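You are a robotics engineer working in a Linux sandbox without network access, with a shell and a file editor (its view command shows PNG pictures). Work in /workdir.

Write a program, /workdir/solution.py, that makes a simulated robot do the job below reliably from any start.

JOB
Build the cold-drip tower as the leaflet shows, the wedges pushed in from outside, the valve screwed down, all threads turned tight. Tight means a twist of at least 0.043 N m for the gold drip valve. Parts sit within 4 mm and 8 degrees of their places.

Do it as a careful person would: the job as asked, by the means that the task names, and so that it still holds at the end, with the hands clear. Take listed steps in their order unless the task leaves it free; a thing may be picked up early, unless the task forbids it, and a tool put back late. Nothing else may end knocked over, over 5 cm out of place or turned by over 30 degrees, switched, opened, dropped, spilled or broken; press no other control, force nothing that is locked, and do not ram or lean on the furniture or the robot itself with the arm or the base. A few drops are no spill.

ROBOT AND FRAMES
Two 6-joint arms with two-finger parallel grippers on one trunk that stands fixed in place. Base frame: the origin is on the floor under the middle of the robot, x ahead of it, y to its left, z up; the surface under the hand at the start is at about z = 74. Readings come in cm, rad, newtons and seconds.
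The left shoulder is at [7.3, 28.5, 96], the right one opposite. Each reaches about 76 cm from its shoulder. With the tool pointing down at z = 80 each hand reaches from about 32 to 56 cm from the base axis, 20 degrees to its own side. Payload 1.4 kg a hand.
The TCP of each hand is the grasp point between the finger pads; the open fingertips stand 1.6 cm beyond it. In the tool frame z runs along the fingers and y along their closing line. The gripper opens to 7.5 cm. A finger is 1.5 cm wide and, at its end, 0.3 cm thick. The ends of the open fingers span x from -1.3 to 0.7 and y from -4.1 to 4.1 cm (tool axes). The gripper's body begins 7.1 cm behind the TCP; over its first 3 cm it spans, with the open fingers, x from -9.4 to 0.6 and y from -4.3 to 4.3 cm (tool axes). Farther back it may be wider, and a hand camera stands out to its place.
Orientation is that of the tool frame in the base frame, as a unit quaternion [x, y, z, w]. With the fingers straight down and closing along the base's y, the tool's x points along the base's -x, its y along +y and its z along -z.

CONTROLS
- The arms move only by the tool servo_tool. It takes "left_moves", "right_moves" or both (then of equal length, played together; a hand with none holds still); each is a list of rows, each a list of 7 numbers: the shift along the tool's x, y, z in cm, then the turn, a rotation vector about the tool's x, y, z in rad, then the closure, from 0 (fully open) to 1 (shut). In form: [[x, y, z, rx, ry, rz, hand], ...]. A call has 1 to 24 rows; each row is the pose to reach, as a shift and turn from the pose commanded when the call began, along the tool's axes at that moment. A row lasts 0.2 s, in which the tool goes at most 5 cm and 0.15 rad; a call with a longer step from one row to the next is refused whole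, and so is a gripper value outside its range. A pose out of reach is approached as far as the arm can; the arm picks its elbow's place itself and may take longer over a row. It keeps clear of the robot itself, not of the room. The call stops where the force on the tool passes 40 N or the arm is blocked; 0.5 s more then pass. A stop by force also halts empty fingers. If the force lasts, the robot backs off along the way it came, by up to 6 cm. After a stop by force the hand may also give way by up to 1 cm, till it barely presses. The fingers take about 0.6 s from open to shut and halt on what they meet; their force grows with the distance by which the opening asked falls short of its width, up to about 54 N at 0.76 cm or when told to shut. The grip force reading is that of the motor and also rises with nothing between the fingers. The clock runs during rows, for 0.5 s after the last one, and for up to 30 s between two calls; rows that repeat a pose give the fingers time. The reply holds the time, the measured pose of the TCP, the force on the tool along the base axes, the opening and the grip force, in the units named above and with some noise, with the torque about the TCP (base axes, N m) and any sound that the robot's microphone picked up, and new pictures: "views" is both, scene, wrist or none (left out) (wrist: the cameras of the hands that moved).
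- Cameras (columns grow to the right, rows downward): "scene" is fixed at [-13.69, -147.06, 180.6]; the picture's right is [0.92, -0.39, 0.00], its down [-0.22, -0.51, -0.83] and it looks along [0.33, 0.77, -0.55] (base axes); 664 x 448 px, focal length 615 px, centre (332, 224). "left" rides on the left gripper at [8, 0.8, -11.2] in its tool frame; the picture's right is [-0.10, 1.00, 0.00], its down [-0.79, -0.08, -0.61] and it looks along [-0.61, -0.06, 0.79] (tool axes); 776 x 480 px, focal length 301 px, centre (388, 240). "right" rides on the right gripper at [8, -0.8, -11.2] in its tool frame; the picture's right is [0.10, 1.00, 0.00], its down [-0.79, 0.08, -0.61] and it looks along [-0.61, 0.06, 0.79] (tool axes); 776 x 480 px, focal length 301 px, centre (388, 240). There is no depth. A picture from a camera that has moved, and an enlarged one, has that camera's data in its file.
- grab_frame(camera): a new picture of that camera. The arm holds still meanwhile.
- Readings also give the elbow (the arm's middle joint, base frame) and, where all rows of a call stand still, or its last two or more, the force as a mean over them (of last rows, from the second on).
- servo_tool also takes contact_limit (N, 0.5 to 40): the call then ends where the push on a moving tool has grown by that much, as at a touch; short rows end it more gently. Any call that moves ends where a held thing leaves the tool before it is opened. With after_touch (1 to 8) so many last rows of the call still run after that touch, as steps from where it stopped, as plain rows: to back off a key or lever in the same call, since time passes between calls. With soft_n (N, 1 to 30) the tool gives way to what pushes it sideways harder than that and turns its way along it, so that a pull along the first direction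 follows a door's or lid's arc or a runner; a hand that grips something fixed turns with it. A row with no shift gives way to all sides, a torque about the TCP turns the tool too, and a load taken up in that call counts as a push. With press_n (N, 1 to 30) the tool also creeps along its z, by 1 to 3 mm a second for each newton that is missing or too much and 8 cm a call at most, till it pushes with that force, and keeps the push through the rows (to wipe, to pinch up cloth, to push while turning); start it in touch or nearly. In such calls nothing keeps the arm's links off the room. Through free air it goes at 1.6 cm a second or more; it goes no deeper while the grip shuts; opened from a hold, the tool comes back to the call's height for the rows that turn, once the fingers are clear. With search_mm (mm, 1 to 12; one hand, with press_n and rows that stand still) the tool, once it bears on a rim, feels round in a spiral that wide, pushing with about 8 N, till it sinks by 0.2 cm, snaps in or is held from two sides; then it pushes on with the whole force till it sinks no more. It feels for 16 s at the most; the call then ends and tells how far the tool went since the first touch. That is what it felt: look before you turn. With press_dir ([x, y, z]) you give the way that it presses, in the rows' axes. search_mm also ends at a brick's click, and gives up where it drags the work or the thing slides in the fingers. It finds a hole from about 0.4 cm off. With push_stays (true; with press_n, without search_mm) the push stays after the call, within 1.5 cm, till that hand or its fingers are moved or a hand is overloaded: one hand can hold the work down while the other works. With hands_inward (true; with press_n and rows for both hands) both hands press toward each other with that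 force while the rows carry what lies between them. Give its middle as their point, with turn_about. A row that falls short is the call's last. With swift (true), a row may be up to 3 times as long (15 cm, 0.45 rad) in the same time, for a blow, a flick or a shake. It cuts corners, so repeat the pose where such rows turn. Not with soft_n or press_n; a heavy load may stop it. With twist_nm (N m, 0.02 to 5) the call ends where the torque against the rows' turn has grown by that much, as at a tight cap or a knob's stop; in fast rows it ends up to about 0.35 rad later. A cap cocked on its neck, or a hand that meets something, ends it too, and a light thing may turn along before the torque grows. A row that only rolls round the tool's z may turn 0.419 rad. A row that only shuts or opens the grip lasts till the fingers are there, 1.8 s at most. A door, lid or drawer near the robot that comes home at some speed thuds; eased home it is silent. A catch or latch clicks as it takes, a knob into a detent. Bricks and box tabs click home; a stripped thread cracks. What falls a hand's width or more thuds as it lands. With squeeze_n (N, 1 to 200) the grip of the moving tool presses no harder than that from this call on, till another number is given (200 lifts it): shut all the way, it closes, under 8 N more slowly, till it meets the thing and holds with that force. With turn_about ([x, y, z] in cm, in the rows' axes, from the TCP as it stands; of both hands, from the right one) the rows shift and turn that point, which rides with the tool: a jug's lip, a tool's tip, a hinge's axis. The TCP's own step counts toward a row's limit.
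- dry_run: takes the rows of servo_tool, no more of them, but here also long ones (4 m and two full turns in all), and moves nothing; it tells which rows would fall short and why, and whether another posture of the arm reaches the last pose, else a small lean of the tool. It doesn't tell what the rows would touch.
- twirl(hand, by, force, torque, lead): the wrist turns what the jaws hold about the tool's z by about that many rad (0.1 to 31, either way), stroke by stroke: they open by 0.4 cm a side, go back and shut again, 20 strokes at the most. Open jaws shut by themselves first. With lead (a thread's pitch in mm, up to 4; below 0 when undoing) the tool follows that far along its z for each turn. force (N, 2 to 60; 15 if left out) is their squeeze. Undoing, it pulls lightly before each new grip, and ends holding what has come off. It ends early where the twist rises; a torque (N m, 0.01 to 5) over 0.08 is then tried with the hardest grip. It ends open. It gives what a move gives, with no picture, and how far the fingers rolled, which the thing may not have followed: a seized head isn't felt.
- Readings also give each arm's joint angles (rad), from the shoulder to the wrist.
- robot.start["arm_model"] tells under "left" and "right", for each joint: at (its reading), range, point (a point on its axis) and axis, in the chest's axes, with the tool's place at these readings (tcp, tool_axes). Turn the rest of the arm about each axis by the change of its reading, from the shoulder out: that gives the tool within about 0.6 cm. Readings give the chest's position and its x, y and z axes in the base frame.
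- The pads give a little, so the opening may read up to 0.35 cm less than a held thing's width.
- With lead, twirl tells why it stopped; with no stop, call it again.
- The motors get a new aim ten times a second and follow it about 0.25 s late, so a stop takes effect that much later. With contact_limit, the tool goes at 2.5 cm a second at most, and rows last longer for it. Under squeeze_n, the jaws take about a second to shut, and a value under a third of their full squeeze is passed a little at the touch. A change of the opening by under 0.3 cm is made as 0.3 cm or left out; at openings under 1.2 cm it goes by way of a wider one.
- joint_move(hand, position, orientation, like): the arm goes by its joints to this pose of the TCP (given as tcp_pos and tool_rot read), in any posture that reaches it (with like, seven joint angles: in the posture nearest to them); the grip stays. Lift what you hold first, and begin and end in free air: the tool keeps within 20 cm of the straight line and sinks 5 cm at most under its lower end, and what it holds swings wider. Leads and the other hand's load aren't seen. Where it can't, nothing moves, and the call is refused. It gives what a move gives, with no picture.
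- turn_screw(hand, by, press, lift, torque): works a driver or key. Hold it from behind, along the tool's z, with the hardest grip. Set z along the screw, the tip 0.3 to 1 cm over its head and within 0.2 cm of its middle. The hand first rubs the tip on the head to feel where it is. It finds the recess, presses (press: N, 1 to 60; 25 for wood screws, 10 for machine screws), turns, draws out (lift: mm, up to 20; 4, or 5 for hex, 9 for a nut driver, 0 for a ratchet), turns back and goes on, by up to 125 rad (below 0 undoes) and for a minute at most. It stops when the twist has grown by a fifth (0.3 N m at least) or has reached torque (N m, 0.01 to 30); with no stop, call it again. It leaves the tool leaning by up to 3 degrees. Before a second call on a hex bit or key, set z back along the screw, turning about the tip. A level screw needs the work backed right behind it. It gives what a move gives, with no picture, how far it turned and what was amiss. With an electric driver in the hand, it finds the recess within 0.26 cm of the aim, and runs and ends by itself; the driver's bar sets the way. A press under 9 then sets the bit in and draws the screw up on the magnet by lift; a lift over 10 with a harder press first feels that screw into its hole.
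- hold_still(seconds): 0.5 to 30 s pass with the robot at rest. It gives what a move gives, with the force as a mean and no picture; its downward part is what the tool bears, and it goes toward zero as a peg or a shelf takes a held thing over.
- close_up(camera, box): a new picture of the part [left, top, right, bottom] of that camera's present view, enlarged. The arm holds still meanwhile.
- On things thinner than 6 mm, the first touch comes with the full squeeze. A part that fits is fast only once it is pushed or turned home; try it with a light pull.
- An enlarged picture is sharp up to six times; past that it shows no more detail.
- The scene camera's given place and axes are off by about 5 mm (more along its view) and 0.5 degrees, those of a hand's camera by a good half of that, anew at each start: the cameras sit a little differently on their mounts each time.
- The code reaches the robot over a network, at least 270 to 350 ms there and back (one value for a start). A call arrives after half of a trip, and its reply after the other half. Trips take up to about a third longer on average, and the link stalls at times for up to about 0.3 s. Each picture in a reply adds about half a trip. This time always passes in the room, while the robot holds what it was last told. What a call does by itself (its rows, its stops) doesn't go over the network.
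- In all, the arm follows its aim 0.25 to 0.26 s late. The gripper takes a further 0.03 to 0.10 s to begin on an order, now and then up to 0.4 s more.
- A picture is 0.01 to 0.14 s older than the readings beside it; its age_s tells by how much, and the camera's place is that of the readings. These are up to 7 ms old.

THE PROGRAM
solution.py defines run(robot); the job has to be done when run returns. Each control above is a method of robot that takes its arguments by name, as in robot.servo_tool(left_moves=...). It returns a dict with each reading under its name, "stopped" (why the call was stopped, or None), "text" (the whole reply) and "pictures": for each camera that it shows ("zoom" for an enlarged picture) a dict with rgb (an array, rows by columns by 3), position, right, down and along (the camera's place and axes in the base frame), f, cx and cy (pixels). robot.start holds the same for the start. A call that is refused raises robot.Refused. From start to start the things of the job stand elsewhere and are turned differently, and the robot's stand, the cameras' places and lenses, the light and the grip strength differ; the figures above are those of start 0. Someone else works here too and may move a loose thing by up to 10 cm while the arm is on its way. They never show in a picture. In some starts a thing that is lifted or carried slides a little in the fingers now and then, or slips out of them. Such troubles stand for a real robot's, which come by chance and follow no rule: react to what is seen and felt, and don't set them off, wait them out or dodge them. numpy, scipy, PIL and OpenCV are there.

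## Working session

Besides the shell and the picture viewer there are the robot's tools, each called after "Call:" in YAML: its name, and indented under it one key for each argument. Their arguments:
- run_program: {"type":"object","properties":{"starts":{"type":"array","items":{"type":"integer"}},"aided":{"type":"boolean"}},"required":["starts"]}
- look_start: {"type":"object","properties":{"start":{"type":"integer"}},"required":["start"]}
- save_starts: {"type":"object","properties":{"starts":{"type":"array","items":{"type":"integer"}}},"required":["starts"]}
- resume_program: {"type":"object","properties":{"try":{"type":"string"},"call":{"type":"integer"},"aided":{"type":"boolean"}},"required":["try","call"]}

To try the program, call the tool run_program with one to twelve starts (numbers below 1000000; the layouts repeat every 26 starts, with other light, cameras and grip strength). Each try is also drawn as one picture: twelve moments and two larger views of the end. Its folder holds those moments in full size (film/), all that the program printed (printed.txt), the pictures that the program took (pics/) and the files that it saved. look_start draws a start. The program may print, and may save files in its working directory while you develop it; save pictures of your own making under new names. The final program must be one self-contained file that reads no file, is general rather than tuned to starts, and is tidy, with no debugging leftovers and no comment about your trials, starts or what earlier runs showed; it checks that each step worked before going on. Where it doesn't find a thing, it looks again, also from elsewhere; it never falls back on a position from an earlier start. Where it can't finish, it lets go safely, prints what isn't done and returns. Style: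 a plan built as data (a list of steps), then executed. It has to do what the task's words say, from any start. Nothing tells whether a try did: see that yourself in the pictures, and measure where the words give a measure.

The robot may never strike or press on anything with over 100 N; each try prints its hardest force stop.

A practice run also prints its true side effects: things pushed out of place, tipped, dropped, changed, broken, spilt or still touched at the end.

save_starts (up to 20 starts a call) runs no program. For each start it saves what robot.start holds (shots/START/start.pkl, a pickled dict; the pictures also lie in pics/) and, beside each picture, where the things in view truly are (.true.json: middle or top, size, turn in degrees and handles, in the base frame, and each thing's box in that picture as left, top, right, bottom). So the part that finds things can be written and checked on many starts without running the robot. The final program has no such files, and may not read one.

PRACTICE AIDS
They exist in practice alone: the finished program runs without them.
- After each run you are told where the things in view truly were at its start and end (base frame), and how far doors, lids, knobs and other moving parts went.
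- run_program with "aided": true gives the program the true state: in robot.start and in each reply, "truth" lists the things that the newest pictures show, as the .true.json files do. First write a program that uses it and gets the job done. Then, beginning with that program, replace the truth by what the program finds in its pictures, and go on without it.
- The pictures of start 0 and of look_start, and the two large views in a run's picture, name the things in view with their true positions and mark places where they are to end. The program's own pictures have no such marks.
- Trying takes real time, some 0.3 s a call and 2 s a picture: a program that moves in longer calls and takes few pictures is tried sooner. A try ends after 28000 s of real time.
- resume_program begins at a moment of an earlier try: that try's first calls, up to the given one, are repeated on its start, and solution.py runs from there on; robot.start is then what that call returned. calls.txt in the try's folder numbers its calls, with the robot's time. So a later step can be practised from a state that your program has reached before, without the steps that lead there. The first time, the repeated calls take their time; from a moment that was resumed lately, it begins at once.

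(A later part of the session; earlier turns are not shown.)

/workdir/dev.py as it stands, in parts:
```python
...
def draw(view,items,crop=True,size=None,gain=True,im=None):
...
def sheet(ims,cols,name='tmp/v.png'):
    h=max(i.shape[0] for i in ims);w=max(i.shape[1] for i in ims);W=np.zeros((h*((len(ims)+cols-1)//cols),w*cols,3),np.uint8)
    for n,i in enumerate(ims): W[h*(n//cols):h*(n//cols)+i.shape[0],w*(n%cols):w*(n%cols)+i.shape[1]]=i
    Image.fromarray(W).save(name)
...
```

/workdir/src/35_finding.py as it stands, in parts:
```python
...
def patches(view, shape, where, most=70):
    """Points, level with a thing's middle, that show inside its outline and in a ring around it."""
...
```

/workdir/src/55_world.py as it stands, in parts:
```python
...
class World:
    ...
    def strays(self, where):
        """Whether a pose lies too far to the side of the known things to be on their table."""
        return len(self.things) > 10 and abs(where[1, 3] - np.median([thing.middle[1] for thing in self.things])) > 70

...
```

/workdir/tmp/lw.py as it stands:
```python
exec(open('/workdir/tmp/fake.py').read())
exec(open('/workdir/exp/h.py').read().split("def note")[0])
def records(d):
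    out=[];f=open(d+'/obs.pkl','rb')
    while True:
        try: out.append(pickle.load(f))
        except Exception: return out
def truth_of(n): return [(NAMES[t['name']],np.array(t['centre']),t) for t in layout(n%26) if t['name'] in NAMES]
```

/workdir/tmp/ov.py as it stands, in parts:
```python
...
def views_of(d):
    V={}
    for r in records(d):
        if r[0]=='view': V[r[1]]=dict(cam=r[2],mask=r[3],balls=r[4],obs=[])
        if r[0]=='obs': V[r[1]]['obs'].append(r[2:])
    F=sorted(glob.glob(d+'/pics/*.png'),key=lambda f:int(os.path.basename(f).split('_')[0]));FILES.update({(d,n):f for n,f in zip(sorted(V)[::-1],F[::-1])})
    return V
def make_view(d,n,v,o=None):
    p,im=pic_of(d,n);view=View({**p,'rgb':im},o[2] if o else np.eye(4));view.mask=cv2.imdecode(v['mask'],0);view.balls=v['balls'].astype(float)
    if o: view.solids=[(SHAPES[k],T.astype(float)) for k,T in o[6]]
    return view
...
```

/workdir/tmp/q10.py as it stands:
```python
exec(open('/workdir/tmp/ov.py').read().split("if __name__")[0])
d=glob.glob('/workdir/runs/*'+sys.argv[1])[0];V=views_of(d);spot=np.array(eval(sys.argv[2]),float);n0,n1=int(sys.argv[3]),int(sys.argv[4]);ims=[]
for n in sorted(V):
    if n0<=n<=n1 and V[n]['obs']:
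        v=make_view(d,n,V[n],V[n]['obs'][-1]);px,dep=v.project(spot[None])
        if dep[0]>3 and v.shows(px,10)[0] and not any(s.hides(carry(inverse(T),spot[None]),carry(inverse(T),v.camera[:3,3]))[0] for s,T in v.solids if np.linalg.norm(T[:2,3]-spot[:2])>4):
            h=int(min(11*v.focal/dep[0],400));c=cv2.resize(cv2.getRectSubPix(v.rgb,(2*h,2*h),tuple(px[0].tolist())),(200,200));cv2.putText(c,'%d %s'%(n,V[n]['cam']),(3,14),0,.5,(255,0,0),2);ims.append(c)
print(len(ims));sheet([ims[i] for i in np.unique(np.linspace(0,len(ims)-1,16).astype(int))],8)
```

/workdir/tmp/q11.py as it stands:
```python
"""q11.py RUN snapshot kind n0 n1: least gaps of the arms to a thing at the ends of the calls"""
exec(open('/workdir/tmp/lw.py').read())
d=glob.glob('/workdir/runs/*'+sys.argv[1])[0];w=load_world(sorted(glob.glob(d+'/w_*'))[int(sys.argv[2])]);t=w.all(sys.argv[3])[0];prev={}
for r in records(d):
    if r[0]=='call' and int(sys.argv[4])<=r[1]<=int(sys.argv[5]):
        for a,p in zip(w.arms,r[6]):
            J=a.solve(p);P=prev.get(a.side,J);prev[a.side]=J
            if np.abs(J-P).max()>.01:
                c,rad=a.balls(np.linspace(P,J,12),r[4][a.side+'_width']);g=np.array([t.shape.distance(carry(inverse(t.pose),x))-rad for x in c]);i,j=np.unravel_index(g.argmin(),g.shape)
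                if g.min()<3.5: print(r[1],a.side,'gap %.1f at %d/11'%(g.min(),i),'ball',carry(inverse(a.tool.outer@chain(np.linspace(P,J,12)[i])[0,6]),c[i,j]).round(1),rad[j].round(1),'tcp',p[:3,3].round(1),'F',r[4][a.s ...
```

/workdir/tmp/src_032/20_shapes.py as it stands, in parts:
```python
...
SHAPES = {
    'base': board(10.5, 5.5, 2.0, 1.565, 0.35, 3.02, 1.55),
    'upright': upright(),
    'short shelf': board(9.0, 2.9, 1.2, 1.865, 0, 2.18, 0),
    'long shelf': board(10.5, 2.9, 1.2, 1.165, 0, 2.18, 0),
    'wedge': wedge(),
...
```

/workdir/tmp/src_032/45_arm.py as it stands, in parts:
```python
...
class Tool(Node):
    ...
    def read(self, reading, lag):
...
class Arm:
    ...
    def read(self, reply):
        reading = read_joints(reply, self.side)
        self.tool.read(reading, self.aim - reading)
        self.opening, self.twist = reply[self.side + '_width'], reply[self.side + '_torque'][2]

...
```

```bash
cd /workdir && sed -n 1,135p src/45_arm.py
```

```text
# ---------------------------------------------------------------- an arm

FULL_OPENING = 7.5
WEIGHTS = {'base': 2.6, 'upright': 0.65, 'carafe': 0.6, 'short shelf': 0.5, 'long shelf': 0.55, 'brewing glass': 0.45, 'blue glass': 0.5}
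FINGER_BACK = np.array([(0.65, 0.276, 1.6), (0.65, 0.759, -1.125), (0.65, 2.3, -4.8), (0.65, 2.3, -7.0)])
FINGER_PAD = np.array([(0.65, 0, 1.6), (-0.42, 0, 1.6), (-1.44, 0, 0.58), (-4.54, 0, -4.35)])


def both_fingers(points, opening):
    """Points of the finger on the tool's +y side, given from its pad, and their twins on the other."""
    points = np.array(points, float)
    points[..., 1] += opening / 2
    twins = points.copy()
    twins[..., 1] *= -1
    return np.concatenate([points, twins])


def balls(radius, xs, ys, zs):
    return [(x, y, z, radius) for x in xs for y in ys for z in zs]


def finger_balls():
    """Balls that fill a finger; those of the tip, which is steered by sight, may come closer to things."""
    result = []
    for z in (1.38, 0.7, 0.0, -0.8, -1.7, -2.7, -3.9, -5.9):
        radius = max(np.interp(-z, -FINGER_BACK[:, 2], FINGER_BACK[:, 1]) / 2, 0.22)
        far = np.interp(-z, (-1.6, -0.6, 3.8, 5.1), (-0.45, -1.5, -5.5, -9.9))
        spared = np.interp(z, (-1.5, 0.7), (0, 0.4))
        result += balls(radius - spared, np.linspace(far + radius, 0.65 - radius, 2 + int(-far / (1 + radius))), [radius], [z])
    return np.array(result + balls(1.5, np.linspace(-8.4, -2.4, 4), [1.5], [-5.9]))


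FINGER_BALLS = finger_balls()
PALM_BALLS = np.array(balls(1.2, np.linspace(-8.5, -0.5, 5), np.linspace(-3.6, 3.6, 5), [-7.4])
                      + balls(3.1, [-4.4], [0], np.linspace(-10.5, -18.5, 5)) + balls(1.5, [-8.3], [0], [-9.5])
                      + balls(0.7, np.linspace(-1, 6.5, 8), [0], [-12.3])
                      + balls(2.0, [8.4], [0], [-12.0]))
LINK_BALLS = {1: np.array(balls(4.2, [0], [0], np.linspace(0, 26.4, 6))),
              2: np.array(balls(3.8, np.linspace(4, 24.5, 6), [0], [6.0])),
              3: np.array(balls(3.6, [0], [0], [-3.0]) + balls(2.2, [4.8], [0], [-3.4]) + balls(2.0, [5.2, 8.1], [-1.2, 1.2], [-8.6, -6.1]))}


class Tool(Node):
    """The tool's frame.  The true joint angles differ from the read ones by an offset, by sag under the
    hand's weight, by play on the side the motor pulls to, and by a slack that changes as they move."""
    MEANS = np.array([[0] * 6, [0, 0, 0, 1e-3, 0, 0], [2.7e-3, 1e-3, 1e-3, 1e-3, 2.5e-3, 2.5e-3], [0] * 6], float)
    DEVIATIONS = np.array([[0.02, 0.03, 0.03, 0.06, 0.04, 0.06], [1e-6, 3e-4, 3e-4, 8e-4, 1e-3, 1e-3],
                           [1e-3] * 6, [1.5e-3, 1.5e-3, 1.5e-3, 2.5e-3, 2.5e-3, 2.5e-3]])

    def __init__(self, belief, shoulder, reading):
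        super().__init__(belief, shoulder, None, np.diag(self.DEVIATIONS.ravel() ** 2))
        self.errors, self.reading = self.MEANS.copy(), reading
        self.read(reading, np.zeros(6))

    @staticmethod
    def levers(joints, point=(-3.5, 0, -9.0)):
        """The lever about each joint of a weight at a point of the tool (the hand's own if left out), for rows of joint angles."""
        frames = chain(joints)
        arms = (frames[:, 6] @ (*point, 1))[:, None, :3] - frames[:, :6, :3, 3]
        return -cross(frames[:, range(6), :3, AXES].swapaxes(0, 1), arms)[..., 2]

    def read(self, reading, lag):
        kept = np.exp(-np.abs(reading - self.reading) / 0.03 - 0.003)
        slack = slice(self.part.stop - 6, self.part.stop)
        slope = np.zeros((6, len(self.belief.covariance)))
        slope[:, slack] = np.diag(kept)
        self.belief.replace(slack, slope, np.diag((1 - kept ** 2) * self.DEVIATIONS[3] ** 2))
        self.errors[3] *= kept
        self.reading, self.side = reading, np.tanh(lag / 0.004)
        self.causes = np.array([np.ones(6), self.levers(reading)[0], -self.side, np.ones(6)])
        self.correct(np.zeros(24))

    def unsettle(self, angle):
        """Allows for more slack in the joints than usual."""
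        slack = slice(self.part.stop - 6, self.part.stop)
        self.belief.covariance[slack, slack] += angle ** 2 * np.eye(6)

    def correct(self, step):
        self.errors += step.reshape(4, 6)
        self.joints = self.reading + (self.errors * self.causes).sum(0)
        self.frames = chain(self.joints)[0]
        self.local = self.frames[6]

    def own_slope(self, point):
        return np.tile(jacobian(self.outer @ self.frames, point), 4) * self.causes.ravel()

    def readings_for(self, joints):
        """What the motors will read at these true joint angles, play aside."""
        return joints - self.errors[0] - self.errors[1] * self.levers(joints)


class Arm:
    """One arm with its hand and camera.  It is steered by joint angles, with friction made up for."""
    ROW_TIME, MOST_ROWS = 0.2, 24
    SCATTER = 0.002
    DRAG = np.array([(-6, -3, -9, -11.5, -12.5, -12), (6, -4, 3, 11.5, 12.5, 12)]) * 1e-3
    DRAG_PER_LEVER = np.array([0, 0.55, 0.35, 0.4, 0.5, 0]) * 1e-3
    STIFFNESS = np.array([8000, 8000, 8000, 1000, 1000, 1000])

    def __init__(self, world, side, start):
        self.world, self.side = world, side
        self.outward = 1 if side == 'left' else -1
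        belief, reading = world.belief, read_joints(start, side)
        shoulder = Node(belief, None, pose((6, 30 * self.outward, 96)), np.diag(np.array([1.5, 0.6, 0.5, 0.01, 0.02, 0.005]) ** 2))
        self.nominal_shoulder = shoulder.pose
        self.tool = Tool(belief, shoulder, reading)
        self.nominal_mount = inverse(shoulder.pose @ chain(reading)[0, 6]) @ camera_pose(start['pictures'][side])
        self.camera = Camera(side, start['pictures'][side], belief, self.tool, self.nominal_mount, doubt(0.35, 0.004))
        self.aim, self.opening, self.closure = reading, start[side + '_width'], 0.0
        self.drag, self.snags = self.DRAG.copy(), []
        self.held, self.hold, self.push, self.twist = None, None, 0.0, 0.0

    @property
    def pose(self):
        return self.tool.pose

    @property
    def joints(self):
        return self.tool.joints

    def friction(self, reading):
        """How far each joint trails its aim on the way down and on the way up, with what the hand holds or pushes down."""
        band = self.drag + np.outer((-1, 1), self.DRAG_PER_LEVER * np.abs(Tool.levers(reading)[0]))
        if self.held:
            band -= WEIGHTS.get(self.held.kind, 0.2) * Tool.levers(reading, carry(self.held.local, self.held.shape.middle)) / self.STIFFNESS
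        return band + self.push * Tool.levers(reading, PAD) / self.STIFFNESS

    def resting_aim(self):
        """An aim at which the joints stay where they are."""
        band = self.friction(self.tool.reading)
        return self.tool.reading + np.clip(self.aim - self.tool.reading, *(0.65 * band + 0.35 * band.mean(0)))

    def read(self, reply):
```

```bash
cd /workdir && python3 tmp/q10.py 033_start17 "(43.8,-24.7,77)" 440 660; sed -n 60,77p runs/033_start17/log.txt | cut -c1-170; ls runs/033_start17 | head -40
```

```text
9
 527  658.9 PICK upright left cost 0.59 tilt 40 [63.25 31.59 86.29]
 534  673.7   steer l tool z22.45 [ 1.8 -3.   1. ] [-1  5 -3] x0.6 F [-9.9, -0.5, -3.3] w 2.75  l:rac100 l:upr65 l:upr92
 536  677.1   steer l tool z20.41 [ 1.9 -0.5 -0. ] [-2  5 -1] x0.8 F [-11.6, -0.6, -2.1] w 2.75  l:upr63
 538  680.3   steer l tool z18.73 [ 2.1 -0.9 -0. ] [ 2  1 -3] x1.3 F [-12.1, -0.3, -1.6] w 2.75  l:upr64
 540  683.1   steer l tool z18.27 [2.9 0.  4.5] [ 7 -1  1] x2.8 F [4.0, 1.1, 2.8] w 2.75  l:upr62
 542  685.9   steer l tool z18.78 [-0.3  0.2 -0.5] [ 8 13  3] x0.4 F [-10.2, -1.4, -2.5] w 2.75  l:upr66
 546  693.6   held [ 2.63  0.98 -1.6  -4.15 13.71  3.86] w 1.16
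 546  693.6 PLACE second upright
 555  707.4   cams [[20.0, 2.0, 100.0], [46.0, -23.0, 89.0]]
 558  711.9   steer l upright z3.64 [ 1.3 -0.6  0.6] [-2  0 -3] x0.4 F [1.7, -1.2, 2.7] w 1.16 ed87 l:bas- l:upr100 r:bas92 r:upr93 l:bas100 l:upr100 r:bas87 r:upr96
 561  715.6   steer l upright z2.15 [ 0.7 -0.8  2.6] [-9 -1  4] x1.3 F [-0.3, -1.1, 2.4] w 1.16  l:bas100 l:upr100 r:bas92 r:upr89
 564  719.0   steer l upright z2.57 [-0.5  1.  -1.6] [-1  5  3] x0.8 F [2.5, -4.8, -0.9] w 1.16  l:bas100 l:upr100 r:bas91 r:upr89
 567  722.6   DROP upright True gate 1.6 out 1.2 [ 0.7 -0.3]  l:bas100 l:upr100 r:bas92 r:upr99
 570  726.1   steer l upright z0.47 [ 0.4  0.5 -0.5] [-7 -1  3] x0.5 F [0.4, -1.8, 2.6] w 1.16  l:bas92 l:upr98 r:bas93 r:upr92
 575  734.3   check [ 0.5  0.  -0.4  3.   4.  -8.4] bas92 l:upr98 r:bas92 r:upr100
 576  736.9 SNAP second upright cpu 166
 576  736.9 STEP dish
 576  736.9 PICK dish right cost 1.96 tilt 15 [ 38.58 -41.09  74.74]
calls.txt
film
film.png
log.txt
obs.pkl
pics
printed.txt
solution.py
w_0444_look-over-the-table_488.3.pkl
w_0445_draw-in-what-is-out-of-reach_489.8.pkl
w_0446_choose-the-site_521.1.pkl
w_0474_set-the-base_572.7.pkl
w_0527_first-upright_658.9.pkl
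w_0576_second-upright_736.9.pkl
w_0653_dish_861.9.pkl
w_0705_carafe_954.7.pkl
w_0774_collar_1066.7.pkl
w_0878_short-shelf_1201.5.pkl
w_0921_brewing-glass_1279.9.pkl
w_0978_basket_1373.7.pkl
w_1019_spreader_1447.1.pkl
w_1079_long-shelf_1540.0.pkl
w_1134_first-wedge_1631.0.pkl
w_1151_press-the-first-wedge-home_1665.4.pkl
w_1294_second-wedge_1861.2.pkl
w_1311_press-the-second-wedge-home_1896.6.pkl
w_2629_blue-glass_3359.9.pkl
w_2632_clear-the-left-hand_3365.7.pkl
w_2635_clear-the-right-hand_3374.4.pkl
```

View /workdir/tmp/v.png

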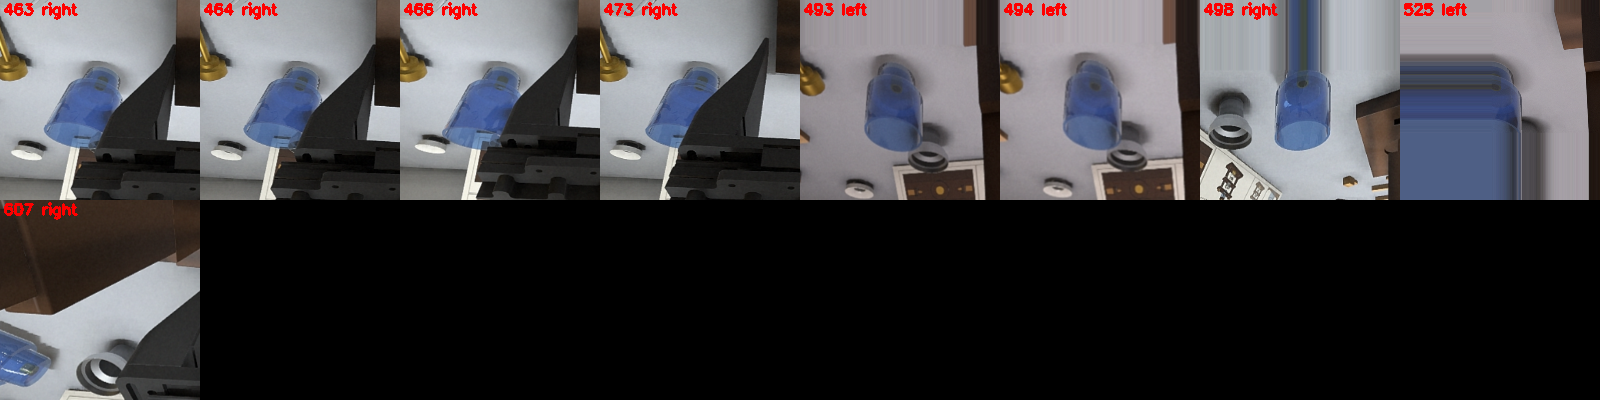

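```bash
cd /workdir && cat tmp/q12.py; python3 tmp/q11.py 033_start17 4 "blue glass" 527 607 | cut -c1-220; python3 tmp/q12.py 033_start17 548 612 12; ls runs/033_start17/film; grep -i "blue" runs/033_start17/printed.txt | head
```

```text
"""q12.py RUN n...: raw pictures"""
exec(open('/workdir/tmp/ov.py').read().split("if __name__")[0])
d=glob.glob('/workdir/runs/*'+sys.argv[1])[0];V=views_of(d);ims=[]
N=[n for n in sorted(V) if int(sys.argv[2])<=n<=int(sys.argv[3])];print([(n,V[n]['cam'],int(pic_of(d,n)[0]['f'])) for n in N])
for i in np.unique(np.linspace(0,len(N)-1,int(sys.argv[4])).astype(int)):
    im=cv2.resize(pic_of(d,N[i])[1],(388,240));cv2.putText(im,'%d %s'%(N[i],V[N[i]]['cam']),(3,14),0,.5,(255,0,0),2);ims.append(im)
sheet(ims,4)
584 right gap 2.7 at 11/11 ball [-8.5 -0.  -7.4] 1.2 tcp [ 39.  -40.5  79.1] F [-0.6, -0.1, 6.8] dq [-0.02  0.04  0.04 -0.1  -0.02  0.02]
590 right gap 2.4 at 11/11 ball [-8.3  0.  -9.5] 1.5 tcp [ 38.4 -41.1  76.1] F [-1.0, -0.1, 3.1] dq [-0.02  0.07  0.03 -0.1   0.    0.02]
592 right gap 2.0 at 11/11 ball [-8.3  0.  -9.5] 1.5 tcp [ 38.5 -40.7  76.1] F [4.4, -0.8, -3.3] dq [ 0.01  0.   -0.    0.   -0.   -0.  ]
599 right gap 2.0 at 0/11 ball [-8.3  0.  -9.5] 1.5 tcp [ 38.4 -40.7  79.2] F [0.1, -0.7, -4.7] dq [ 0.   -0.09 -0.01  0.1  -0.   -0.  ]
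604 right gap 2.4 at 1/11 ball [-8.4  4.3 -5.9] 1.5 tcp [ 43.5 -14.1 105.5] F [-0.5, -1.0, -4.5] dq [ 0.44 -0.11 -1.04  0.76  0.29 -1.56]
[(549, 'left', 374), (550, 'left', 300), (551, 'left', 1202), (553, 'right', 300), (554, 'left', 1202), (555, 'right', 961), (557, 'left', 1202), (558, 'right', 1016), (560, 'left', 1202), (561, 'right', 1154), (563, 'left', 1202), (564, 'right', 1109), (566, 'left', 1202), (567, 'right', 1173), (569, 'left', 1202), (570, 'right', 1182), (574, 'left', 1202), (575, 'right', 1192), (580, 'right', 300), (581, 'right', 829), (583, 'right', 759), (585, 'right', 728), (587, 'right', 728), (589, 'right', 724), (591, 'right', 647), (593, 'right', 624), (595, 'right', 627), (597, 'right', 625), (600, 'right', 981), (606, 'right', 980), (607, 'right', 300), (608, 'right', 623), (611, 'left', 300), (612, 'right', 627)]
00_0s.png
01_81s.png
02_300s.png
03_582s.png
04_895s.png
05_1682s.png
06_1941s.png
07_2288s.png
08_2421s.png
09_2771s.png
10_3141s.png
11_3375s.png
blue glass: the blue glass is not where it was
blue glass: the blue glass is not to be seen
blue glass: the blue glass is not to be seen
blue glass: the blue glass is not to be seen
blue glass: the blue glass is not to be seen
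Not done: blue glass, lid, valve, screw the valve down, see to the first wedge, see to the second wedge
```

View /workdir/tmp/v.png

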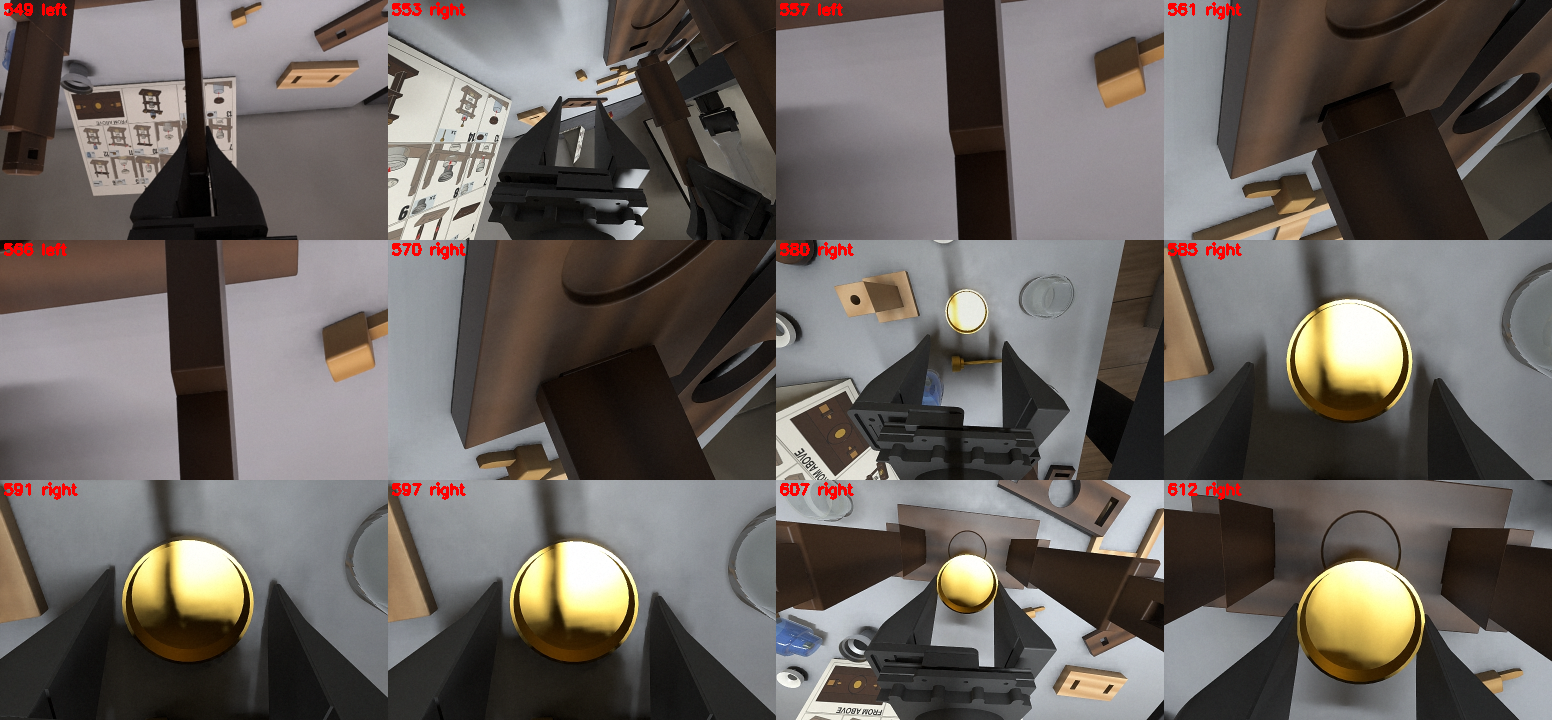

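```bash
cd /workdir && cat > tmp/r_17.py <<'E'
exec(open('/workdir/tmp/ov.py').read().split("if __name__")[0])
d='/workdir/runs/033_start17';V=views_of(d);ims=[]
for n in (549,550,580):
    if not V[n]['obs']: continue
    v=make_view(d,n,V[n],V[n]['obs'][-1]);S=[(s,T) for s,T in v.solids if s is SHAPES['blue glass']];v.solids=[];v.mask[:]=0
    print(n,S[0][1][:3,3]);ims.append(draw(v,S,size=500));
    im=draw(v,S,size=500);
sheet(ims,3)
E
python3 tmp/r_17.py; grep -n "'blue glass'" -B1 -A3 src/20_shapes.py | head -30
```

```text
549 [ 43.385 -25.103  73.999]
550 [ 43.38  -25.1    73.999]
580 [ 43.377 -25.097  73.999]
201-    'spreader': turned([(0, 0), (2.45, 0), (2.45, 0.3), (0.6, 0.3), (0.6, 0.8), (0.78, 0.9), (0.78, 1.8), (0.55, 2.0), (0, 2.0)], (2,)),
202:    'blue glass': turned(glass(7.5), (1, 3, 5, 6), clear=True),
203-    'lid': turned([(0.48, 0), (2.45, 0), (2.47, 0.72), (2.8, 0.72), (2.8, 1.63), (2.68, 1.75), (0.54, 1.75), (0.48, 1.65)], (4, 6)),
204-    'valve': turned([(0, 0), (0.15, 0), (0.3, 0.74), (0.3, 7.0), (0.87, 7.0), (0.87, 7.6), (1.3, 7.6), (1.3, 8.72), (0.9, 8.9), (0, 8.9)],
205-                    (4, 6, 7)),
```

View /workdir/tmp/v.png

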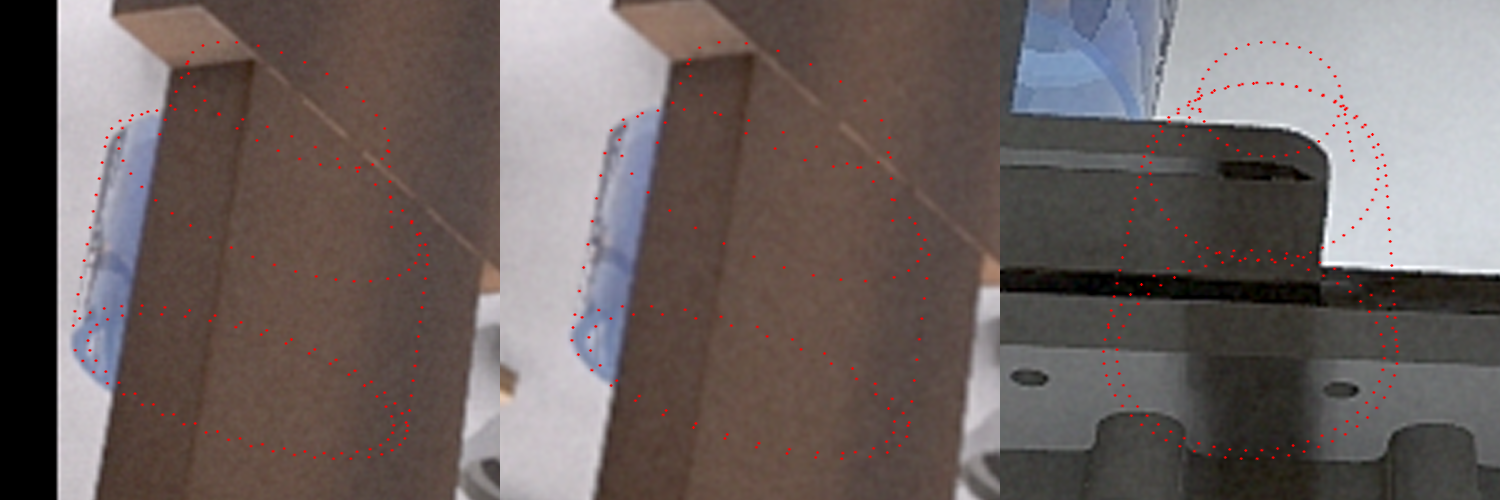

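```bash
cd /workdir
cat src/65_handling.py
```

```text
# ---------------------------------------------------------------- picking and placing

def obstacles(world, *without):
    return {thing: thing.pose for thing in world.things if thing not in without}


def clear_of(arm, space, tool, directions, least=0.0):
    """The nearest pose that is well clear of everything, by the roomiest straight way from a tool pose along one of some directions."""
    distances, best = np.arange(0, 16.1, 1.0), (-np.inf, tool)
    for rank, direction in enumerate(directions):
        tools = np.array([shifted(tool, distance * direction) for distance in distances])
        joints = arm.solve(tools)
        margin, room = arm.margin(joints), space.clearance(np.nan_to_num(joints))
        fine = np.cumprod((margin > min(0.02, margin[0] - 0.01)) & (room > min(room[0], 0.6) - 0.2))
        risk = np.cumsum(0.5 * np.exp(-np.maximum(room, 0) / 0.45) * (distances > 0))
        merit = np.minimum(room, 2.5) - risk - 0.02 * distances - 0.3 * np.maximum(least - distances, 0) - 0.25 * min(rank, 2)
        merit -= 99 * (1 - fine) + 2 * (room < 1)
        best = max(best, (merit.max(), tools[merit.argmax()]), key=lambda option: option[0])
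    return best[1]


def back_away(arm, least=0.0):
    """Draws a hand, with what it holds, straight back from what is near it."""
    for directions, distance in (([Z] if arm.held else [-arm.pose[:3, 2]], least), ([Z, -arm.pose[:3, 2], *level_ways(arm.pose)], 0)):
        goal = clear_of(arm, space_for(arm), arm.pose, directions, distance)
        if np.linalg.norm(difference(goal, arm.pose)) > 0.5:
            arm.glide(goal, 5.0, free=False)


def take_bearings(arm, besides=()):
    """Makes sure of where a hand is by the things that its camera sees."""
    view = arm.world.picture(arm.camera)
    if not arm.world.landmarks(view, besides=besides):
        arm.tool.unsettle(0.015)
        arm.world.landmarks(view, besides=besides)


def sight(world, camera, thing):
    """Finds a thing near its believed place; a loose thing that is not there is forgotten."""
    for eye in (camera, world.scene):
        view = world.picture(eye, thing.surroundings())
        seen, loose = world.follow(view, thing, (1.5, 4, 9)), thing not in world.placed.values()
        if seen is not None:
            break
    if not seen or loose and world.misread(view, thing):
        if loose:
            world.forget(thing)
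        raise Trouble(f'the {thing.kind} is not where it was')


def find_tower(world):
    """Makes sure that the tower stands where it is believed to."""
    base = world.placed['base']
    before, cameras = base.pose, [world.left.camera, world.right.camera, world.scene]
    if not any(world.follow(world.picture(camera, base.surroundings(8)), base, (1, 5, 25)) for camera in cameras):
        raise Trouble('the tower is not to be seen')
    if np.linalg.norm(difference(base.pose, before) * (1, 1, 1, 10, 10, 10)) > 1:
        raise Trouble('the tower has moved')


def steer(arm, frame, goal, look, weights, tries, free=True):
    """Moves an arm until a frame that rides on it is at a goal, and looks after each move; tells whether it got there."""
    for _ in range(tries):
        error = difference(goal(), frame.pose)
        if np.abs(weights @ error).max() > 5 and np.linalg.norm(error * (1, 1, 1, 10, 10, 10)) > 0.7:
            arm.glide(goal() @ inverse(frame.pose) @ arm.pose, 3.0, free)
        else:
            arm.trim(error, frame.pose[:3, 3], weights, free)
        look()
        if np.abs(weights @ difference(goal(), frame.pose)).max() < 1:
            return True
    return False


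def tolerances(across, along, lean, yaw, way=Z):
    """Weights that bring an error of a pose below one where it is within these bounds."""
    return block_diag(np.eye(3) / across + np.outer(way, way) * (1 / along - 1 / across), np.diag([1 / lean, 1 / lean, 1 / yaw]))


def reach_for(arm, thing, grasp, opening):
    """Brings the open fingers around a thing."""
    world, tool = arm.world, thing.pose @ grasp.tool
    make_room(arm, arm.solve(tool))
    arm.grip(opening)
    travel(arm, arm.solve(clear_of(arm, space_for(arm), tool, [-tool[:3, 2]], least=8.0)))
    take_bearings(arm, [thing])
    sight(world, arm.camera, thing)
    for distance, across, tries in ((STANDOFF, 0.5, 1), (2.2, 0.25, 3), (0.0, 0.16, 4)):
        if distance < np.linalg.norm(difference(thing.pose @ grasp.tool, arm.pose)[:3]) - 1 or not distance:
            steer(arm, arm.tool, lambda: backed(thing.pose @ grasp.tool, distance), lambda: sight(world, arm.camera, thing),
                  tolerances(across, across, 0.03, 0.03), tries)
    if np.linalg.norm(difference(thing.pose @ grasp.tool, arm.pose)[:3]) > 0.5:
        raise Trouble(f'the fingers do not get to the {thing.kind}')


def close_on(arm, thing, grasp, squeeze):
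    arm.grip(0.0, squeeze)
    if abs(arm.opening + 0.1 - grasp.width) > 0.5:
        arm.grip(opening_for(grasp))
        thing.loosen(doubt(0.5, 0.05))
        raise Trouble(f'the fingers missed the {thing.kind}')


def pick(thing, move):
    """Takes a thing and lifts it clear."""
    arm, grasp = move.arm, move.grasp
    thing.local = thing.local @ move.turn
    reach_for(arm, thing, grasp, opening_for(grasp))
    close_on(arm, thing, grasp, SQUEEZES.get(thing.kind, 25))
    thing.attach(arm.tool)
    thing.local = shifted(thing.local, -(thing.local @ grasp.tool)[1, 3] * Y)
    thing.loosen(doubt(0.1, 0.02, pivot=arm.pose[:3, 3] - thing.pose[:3, 3]))
    arm.held, arm.hold = thing, grasp
    arm.glide(shifted(arm.pose, 3 * Z), 3.0, free=False)
    back_away(arm)
    see_held(arm)


def may_have_slid(arm):
    arm.held.loosen(doubt(0.025, 0.004, pivot=arm.pose[:3, 3] - arm.held.pose[:3, 3]))


def see_held(arm):
    """Measures how a thing sits in the fingers."""
    may_have_slid(arm)
    arm.world.follow(arm.world.picture(arm.camera, arm.held.corners), arm.held)


def vantages(arm, focus):
    """Postures, and their camera poses, from which a point shows clear of the fingers."""
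    joints = np.random.default_rng(1).uniform((-1.9, -0.8, -1.0, -2.6, -1.3, -1.9), (1.9, 1.6, 1.35, -0.2, 1.3, 1.9), (30000, 6))
    joints[0] = arm.joints
    cameras = arm.tool.outer @ chain(joints)[:, 6] @ arm.camera.local
    rays = focus - cameras[:, :3, 3]
    right, down, ahead = (rays[:, None] @ cameras[:, :3, :3])[:, 0].T
    distance = np.linalg.norm(rays, axis=1)
    dip = -rays[:, 2] / distance
    usable = (distance > 17) & (distance < 48) & (dip > 0.14) & (dip < 0.75) & (np.abs(right) < ahead - 6) & (down > 5 - 0.78 * ahead)
    usable &= (down < -0.15 * ahead - 3) | (down < 0.1 * ahead) & (np.abs(right) > 0.35 * ahead + 5)
    return joints[usable], cameras[usable]


def promise(view, shape, where, foci):
    """The information about a shape's pose, about the middle of some points, that close pictures of these would give."""
    points, tangents, length = view.edges(shape, where, gap=2.0, most=120)
    near = cdist(carry(where, points), foci).min(1) < 6
    if near.sum() < 4:
        return np.zeros((6, 6))
    slope = view.normals(shape, where, points[near], tangents[near])[2]
    slope[:, 3:6] += cross(where[:3, 3] - foci.mean(0), slope[:, :3])
    blur = 0.15 + 0.025 * view.focal / np.linalg.norm(foci.mean(0) - view.camera[:3, 3])
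    return size_aside(slope.T @ slope * min(length / len(points), 25 / near.sum()) / blur ** 2)


def watch_from_aside(arm, foci, part, entry, supports, postures):
    """Takes an arm's camera to where it best measures a part, at an entry pose, against its supports.

    The other arm is going to pass the postures.  Tells whether there is such a place."""
    world, busy, focus = arm.world, arm.world.other(arm), foci.mean(0)
    joints, cameras = vantages(arm, focus)
    centres, radii = busy.balls(postures[-1])
    ray = unit(focus - carry(busy.tool.outer @ chain(postures[-1])[0, 6], busy.camera.local[:3, 3]))
    rays = focus - cameras[:, :3, 3]
    merits = (np.linalg.norm(cross(ray, unit(rays) * (1, 1, 0)), axis=1) + 0.5) / np.sqrt(np.linalg.norm(rays, axis=1))
    merits *= np.exp(-0.06 * np.abs(joints - arm.joints).sum(1)) * (space_for(arm).clearance(joints, 4.0) > 3.5)
    known = np.linalg.inv(9 * part.doubt_from(supports[0], part.pose[:3, 3]) + doubt(0.1, 0.01))
    poses, options = {**obstacles(world), part: entry}, []
    for i in itertools.islice((i for i in np.argsort(-merits) if merits[i] and apart(arm, joints[i], busy, postures) > 7), 50):
        view = View(arm.camera.lens, cameras[i])
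        view.balls, promises = np.column_stack([centres[0], np.maximum(radii, 0.3)]), []
        for thing in (part, *supports):
            view.solids = [(other.shape, where) for other, where in poses.items() if other is not thing]
            promises.append(promise(view, thing.shape, poses[thing], foci))
        own, place = promises[0], sum(promises[1:]) + np.linalg.inv(doubt(0.3, 0.006))
        left = np.diag(np.linalg.inv(known + own @ np.linalg.solve(own + place, place)))
        options.append((left @ (1, 1, 0.5, 9, 9, 9 * (not part.shape.round)) / np.sqrt(merits[i]), i))
    for _, i in sorted(options)[:3]:
        try:
            travel(arm, joints[i])
            return True
        except Blocked:
            continue
    return False


class Seating:
    """Steers a part, which an arm holds, into a seat."""

    def __init__(self, arm, thing, seat):
        self.arm, self.seat, self.world, self.thing = arm, seat, arm.world, thing
        self.supports = [self.world.placed[name] for name in seat.on]
        self.cameras, self.offset, self.mouth = [arm.camera], np.zeros(3), seat.gates[0][0]

    def goal(self, out, lift=0.0):
        return shifted(seat_pose(self.seat, self.world.poses(), out), self.offset + lift * Z)

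    def way(self):
        return self.goal(0)[:3, :3] @ self.seat.way

    def out(self):
        """How far the part still is from home."""
        return (self.thing.pose[:3, 3] - self.goal(0)[:3, 3]) @ self.way()

    def aside(self):
        """How far the part is from the line along which it is to go home."""
        return np.linalg.norm(cross(self.thing.pose[:3, 3] - self.goal(0)[:3, 3], self.way()))

    def tool_at(self, out, lift=0.0):
        return self.goal(out, lift) @ inverse(self.thing.local)

    def foci(self, out):
        """Where the part, some way out, meets each of its supports."""
        if self.seat.on == UPRIGHTS:
            return np.array([carry(support.pose @ self.seat.local, out * Z) for support in self.supports])
        return self.goal(out)[None, :3, 3]

    def look(self):
        """Measures the part and its supports in close views from each camera; tells whether the part was seen."""
        if self.arm.held:
            may_have_slid(self.arm)
        for support in self.supports:
            support.loosen(doubt(0.015, 0.0015))
        mouths = self.foci(min(self.out(), self.mouth))
        offset = self.thing.pose[:3, 3] + 1.5 * self.way() - mouths.mean(0)
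        reach = np.vstack([np.eye(3), -np.eye(3)]) * (4.5 if self.supports else self.thing.shape.radius + 3)
        supports_seen, part_seen = [], []
        for camera, mouth in itertools.product(self.cameras, mouths):
            view = self.world.picture(camera, np.vstack([mouth + reach, mouth + offset + reach]))
            supports_seen += [self.world.follow(view, support, (1,) if support.shape.clear else (1, 3)) for support in self.supports]
            part_seen.append(self.world.follow(view, self.thing))
        if False in supports_seen and True not in supports_seen:
            find_tower(self.world)
        return True in part_seen

    def call_observer(self, observer, entry, postures):
        """Has a free hand's camera look on while the other arm passes some postures."""
        if watch_from_aside(observer, self.foci(self.mouth), self.thing, entry, self.supports, postures):
            take_bearings(observer, [self.thing])
            self.cameras += [observer.camera] * (observer.camera not in self.cameras)

    def approach(self):
        """Carries the part to near the seat's mouth, where both hands' cameras see it."""
        arm, world, seat, thing = self.arm, self.world, self.seat, self.thing
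        hold = arm.hold._replace(tool=inverse(thing.local))
        costs = giving_costs(arm, seat, world.poses(), obstacles(world, thing), [hold])[0]
        if costs.min() > 2 * TOO_COSTLY:
            raise Awkward(f'the {thing.kind} cannot go into its place as it is held')
        thing.local = thing.local @ inverse(turns_of(thing.kind)[costs.argmin()])
        hover = self.tool_at(self.mouth + 0.5, HOVER)
        start = clear_of(arm, Space(arm, obstacles(world, thing), load=load_of(arm)), hover, [Z, self.way(), -hover[:3, 2], *level_ways(hover)])
        postures = arm.solve(np.array([start, backed(self.tool_at(seat.short), STANDOFF), self.tool_at(seat.short), self.tool_at(self.mouth)]))
        postures = postures[np.isfinite(postures).all(1)]
        make_room(arm, postures)
        travel(arm, arm.solve(start))
        see_held(arm)
        take_bearings(arm, [thing])
        self.look()
        if seat.on:
            self.call_observer(world.other(arm), self.goal(self.mouth + 0.3), postures)
            self.look()

    def weights(self, across, along):
        shape = self.thing.shape
        reach = max(shape.high[0], 2.5)
        lean = np.clip(across / max(reach, shape.high[2] / 2), 0.015, 0.05)
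        return tolerances(across, along, lean, 0.2 if shape.round else max(across / reach, 0.01), self.way())

    def go(self, out, across, along, tries, free, lift=0.0):
        return steer(self.arm, self.thing, lambda: self.goal(out, lift), self.look, self.weights(across, along), tries, free)

    def drop_through(self, gate, across, end, free):
        """Passes an upright gate by the shoulder alone, from a start on the slanted line along which that moves the part."""
        arm = self.arm
        slant = jacobian(arm.tool.outer @ arm.tool.frames, self.thing.pose[:3, 3])[:, 1]
        weights = self.weights(across, 0.2)
        weights[:, 2] += weights @ (np.eye(6)[2] - slant / slant[2])
        steer(arm, self.thing, lambda: nudged(self.goal(gate), 0.4 * slant / slant[2]), self.look, weights, 8, free)
        for beyond in (0.0, 0.0, 0.4):
            if not beyond or self.out() < gate - 0.07:
                arm.jog(np.eye(6)[1] * (end - beyond - self.out()) / slant[2], free=False)
                self.look()
            if self.out() < end + 0.25:
                return True
        return False

    def slide_through(self, gate, across, end, free):
        """Passes a level gate along the shelf that leads to it."""
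        self.go(gate + 0.4, 0.2, 0.25, 3, free, lift=0.45)
        self.go(gate + 0.3, across, 0.2, 6, free=False)
        return self.advance(end, across)

    def advance(self, out, across):
        """Goes on along the way, past guides that may touch; tells whether the part came along."""
        for stage in np.linspace(self.out(), out, 2 + int(abs(self.out() - out) / 3))[1:]:
            for _ in range(3):
                if self.out() > stage + 0.2:
                    self.go(stage, across, 0.1, 1, free=False)
        return self.out() < out + 0.28 and self.aside() < 0.8

    def enter(self):
        """Lines the part up at each gate and moves it through; where it sticks, it draws back and tries a little aside."""
        gates, way = self.seat.gates, self.way()
        through = self.drop_through if way[2] > 0.9 else self.slide_through
        self.go(self.mouth + 0.5, 0.3, 0.4, 3, free=True, lift=HOVER)
        for (gate, across), end in zip(gates, [later + 0.4 for later, _ in gates[1:]] + [self.seat.short + 0.02]):
            for attempt in range(8):
                spread = min(across + 0.06, 0.16) * np.sqrt(max(attempt - 1, 0))
                self.offset = spread * turn(way * attempt * 2.4) @ unit(cross(way, np.ones(3)))
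                passed = through(gate, across, max(gate - 0.4, end), gate == self.mouth and not attempt) and self.advance(end, 0.15)
                if passed or not self.supports and self.out() < 0.8:
                    break
            else:
                raise Trouble(f'the {self.thing.kind} does not go into its place')
        self.offset = np.zeros(3)

    def look_from_aside(self):
        """Takes one hand's camera, and if need be the other's, to where it sees the part; tells whether one did."""
        for arm in (self.arm, self.world.other(self.arm)):
            self.call_observer(arm, self.thing.pose, self.world.other(arm).joints[None])
            if self.look():
                return True
        return False

    def check(self, short):
        """Makes sure that the part, once let go, sits in its seat or no more than some way short of it."""
        world, thing = self.world, self.thing
        if not (self.look() or self.supports and self.look_from_aside()):
            if thing not in world.placed.values():
                world.forget(thing)
            raise Trouble(f'the {thing.kind} is not to be seen in its place')
        error = difference(self.goal(np.clip(self.out(), 0, short)), thing.pose)
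        astray = abs(error[:3] @ self.way()) > 0.32 or self.aside() > (0.7 if self.mouth > 2 else 0.35)
        if self.supports and astray or np.linalg.norm(error[3:5]) > 6 * DEG:
            raise Trouble(f'the {thing.kind} does not sit in its place')
        if len(self.supports) == 1 and not short:
            firmness = np.linalg.inv(doubt(0.08, 0.01, rise=0.03, yaw=1.0 if thing.shape.round else 0.02))
            slope = thing.slope(thing.pose[:3, 3]) - self.supports[0].slope(thing.pose[:3, 3])
            world.belief.update(slope, firmness, firmness @ error)


def let_go(arm, onto=None):
    thing, arm.held = arm.held, None
    arm.grip(opening_for(arm.hold, letting_go=True))
    thing.attach(onto)
    thing.loosen(doubt(0.12, 0.02))


def place(arm, seat):
    """Puts what an arm holds into a seat and draws the hand back."""
    world, thing, seating = arm.world, arm.held, Seating(arm, arm.held, seat)
    seating.approach()
    seating.enter()
    let_go(arm, world.placed['base'] if seat.on else None)
    back_away(arm)
    seating.check(1.4 * seat.short)
    if seat.on:
        world.placed[seat.name] = thing
```

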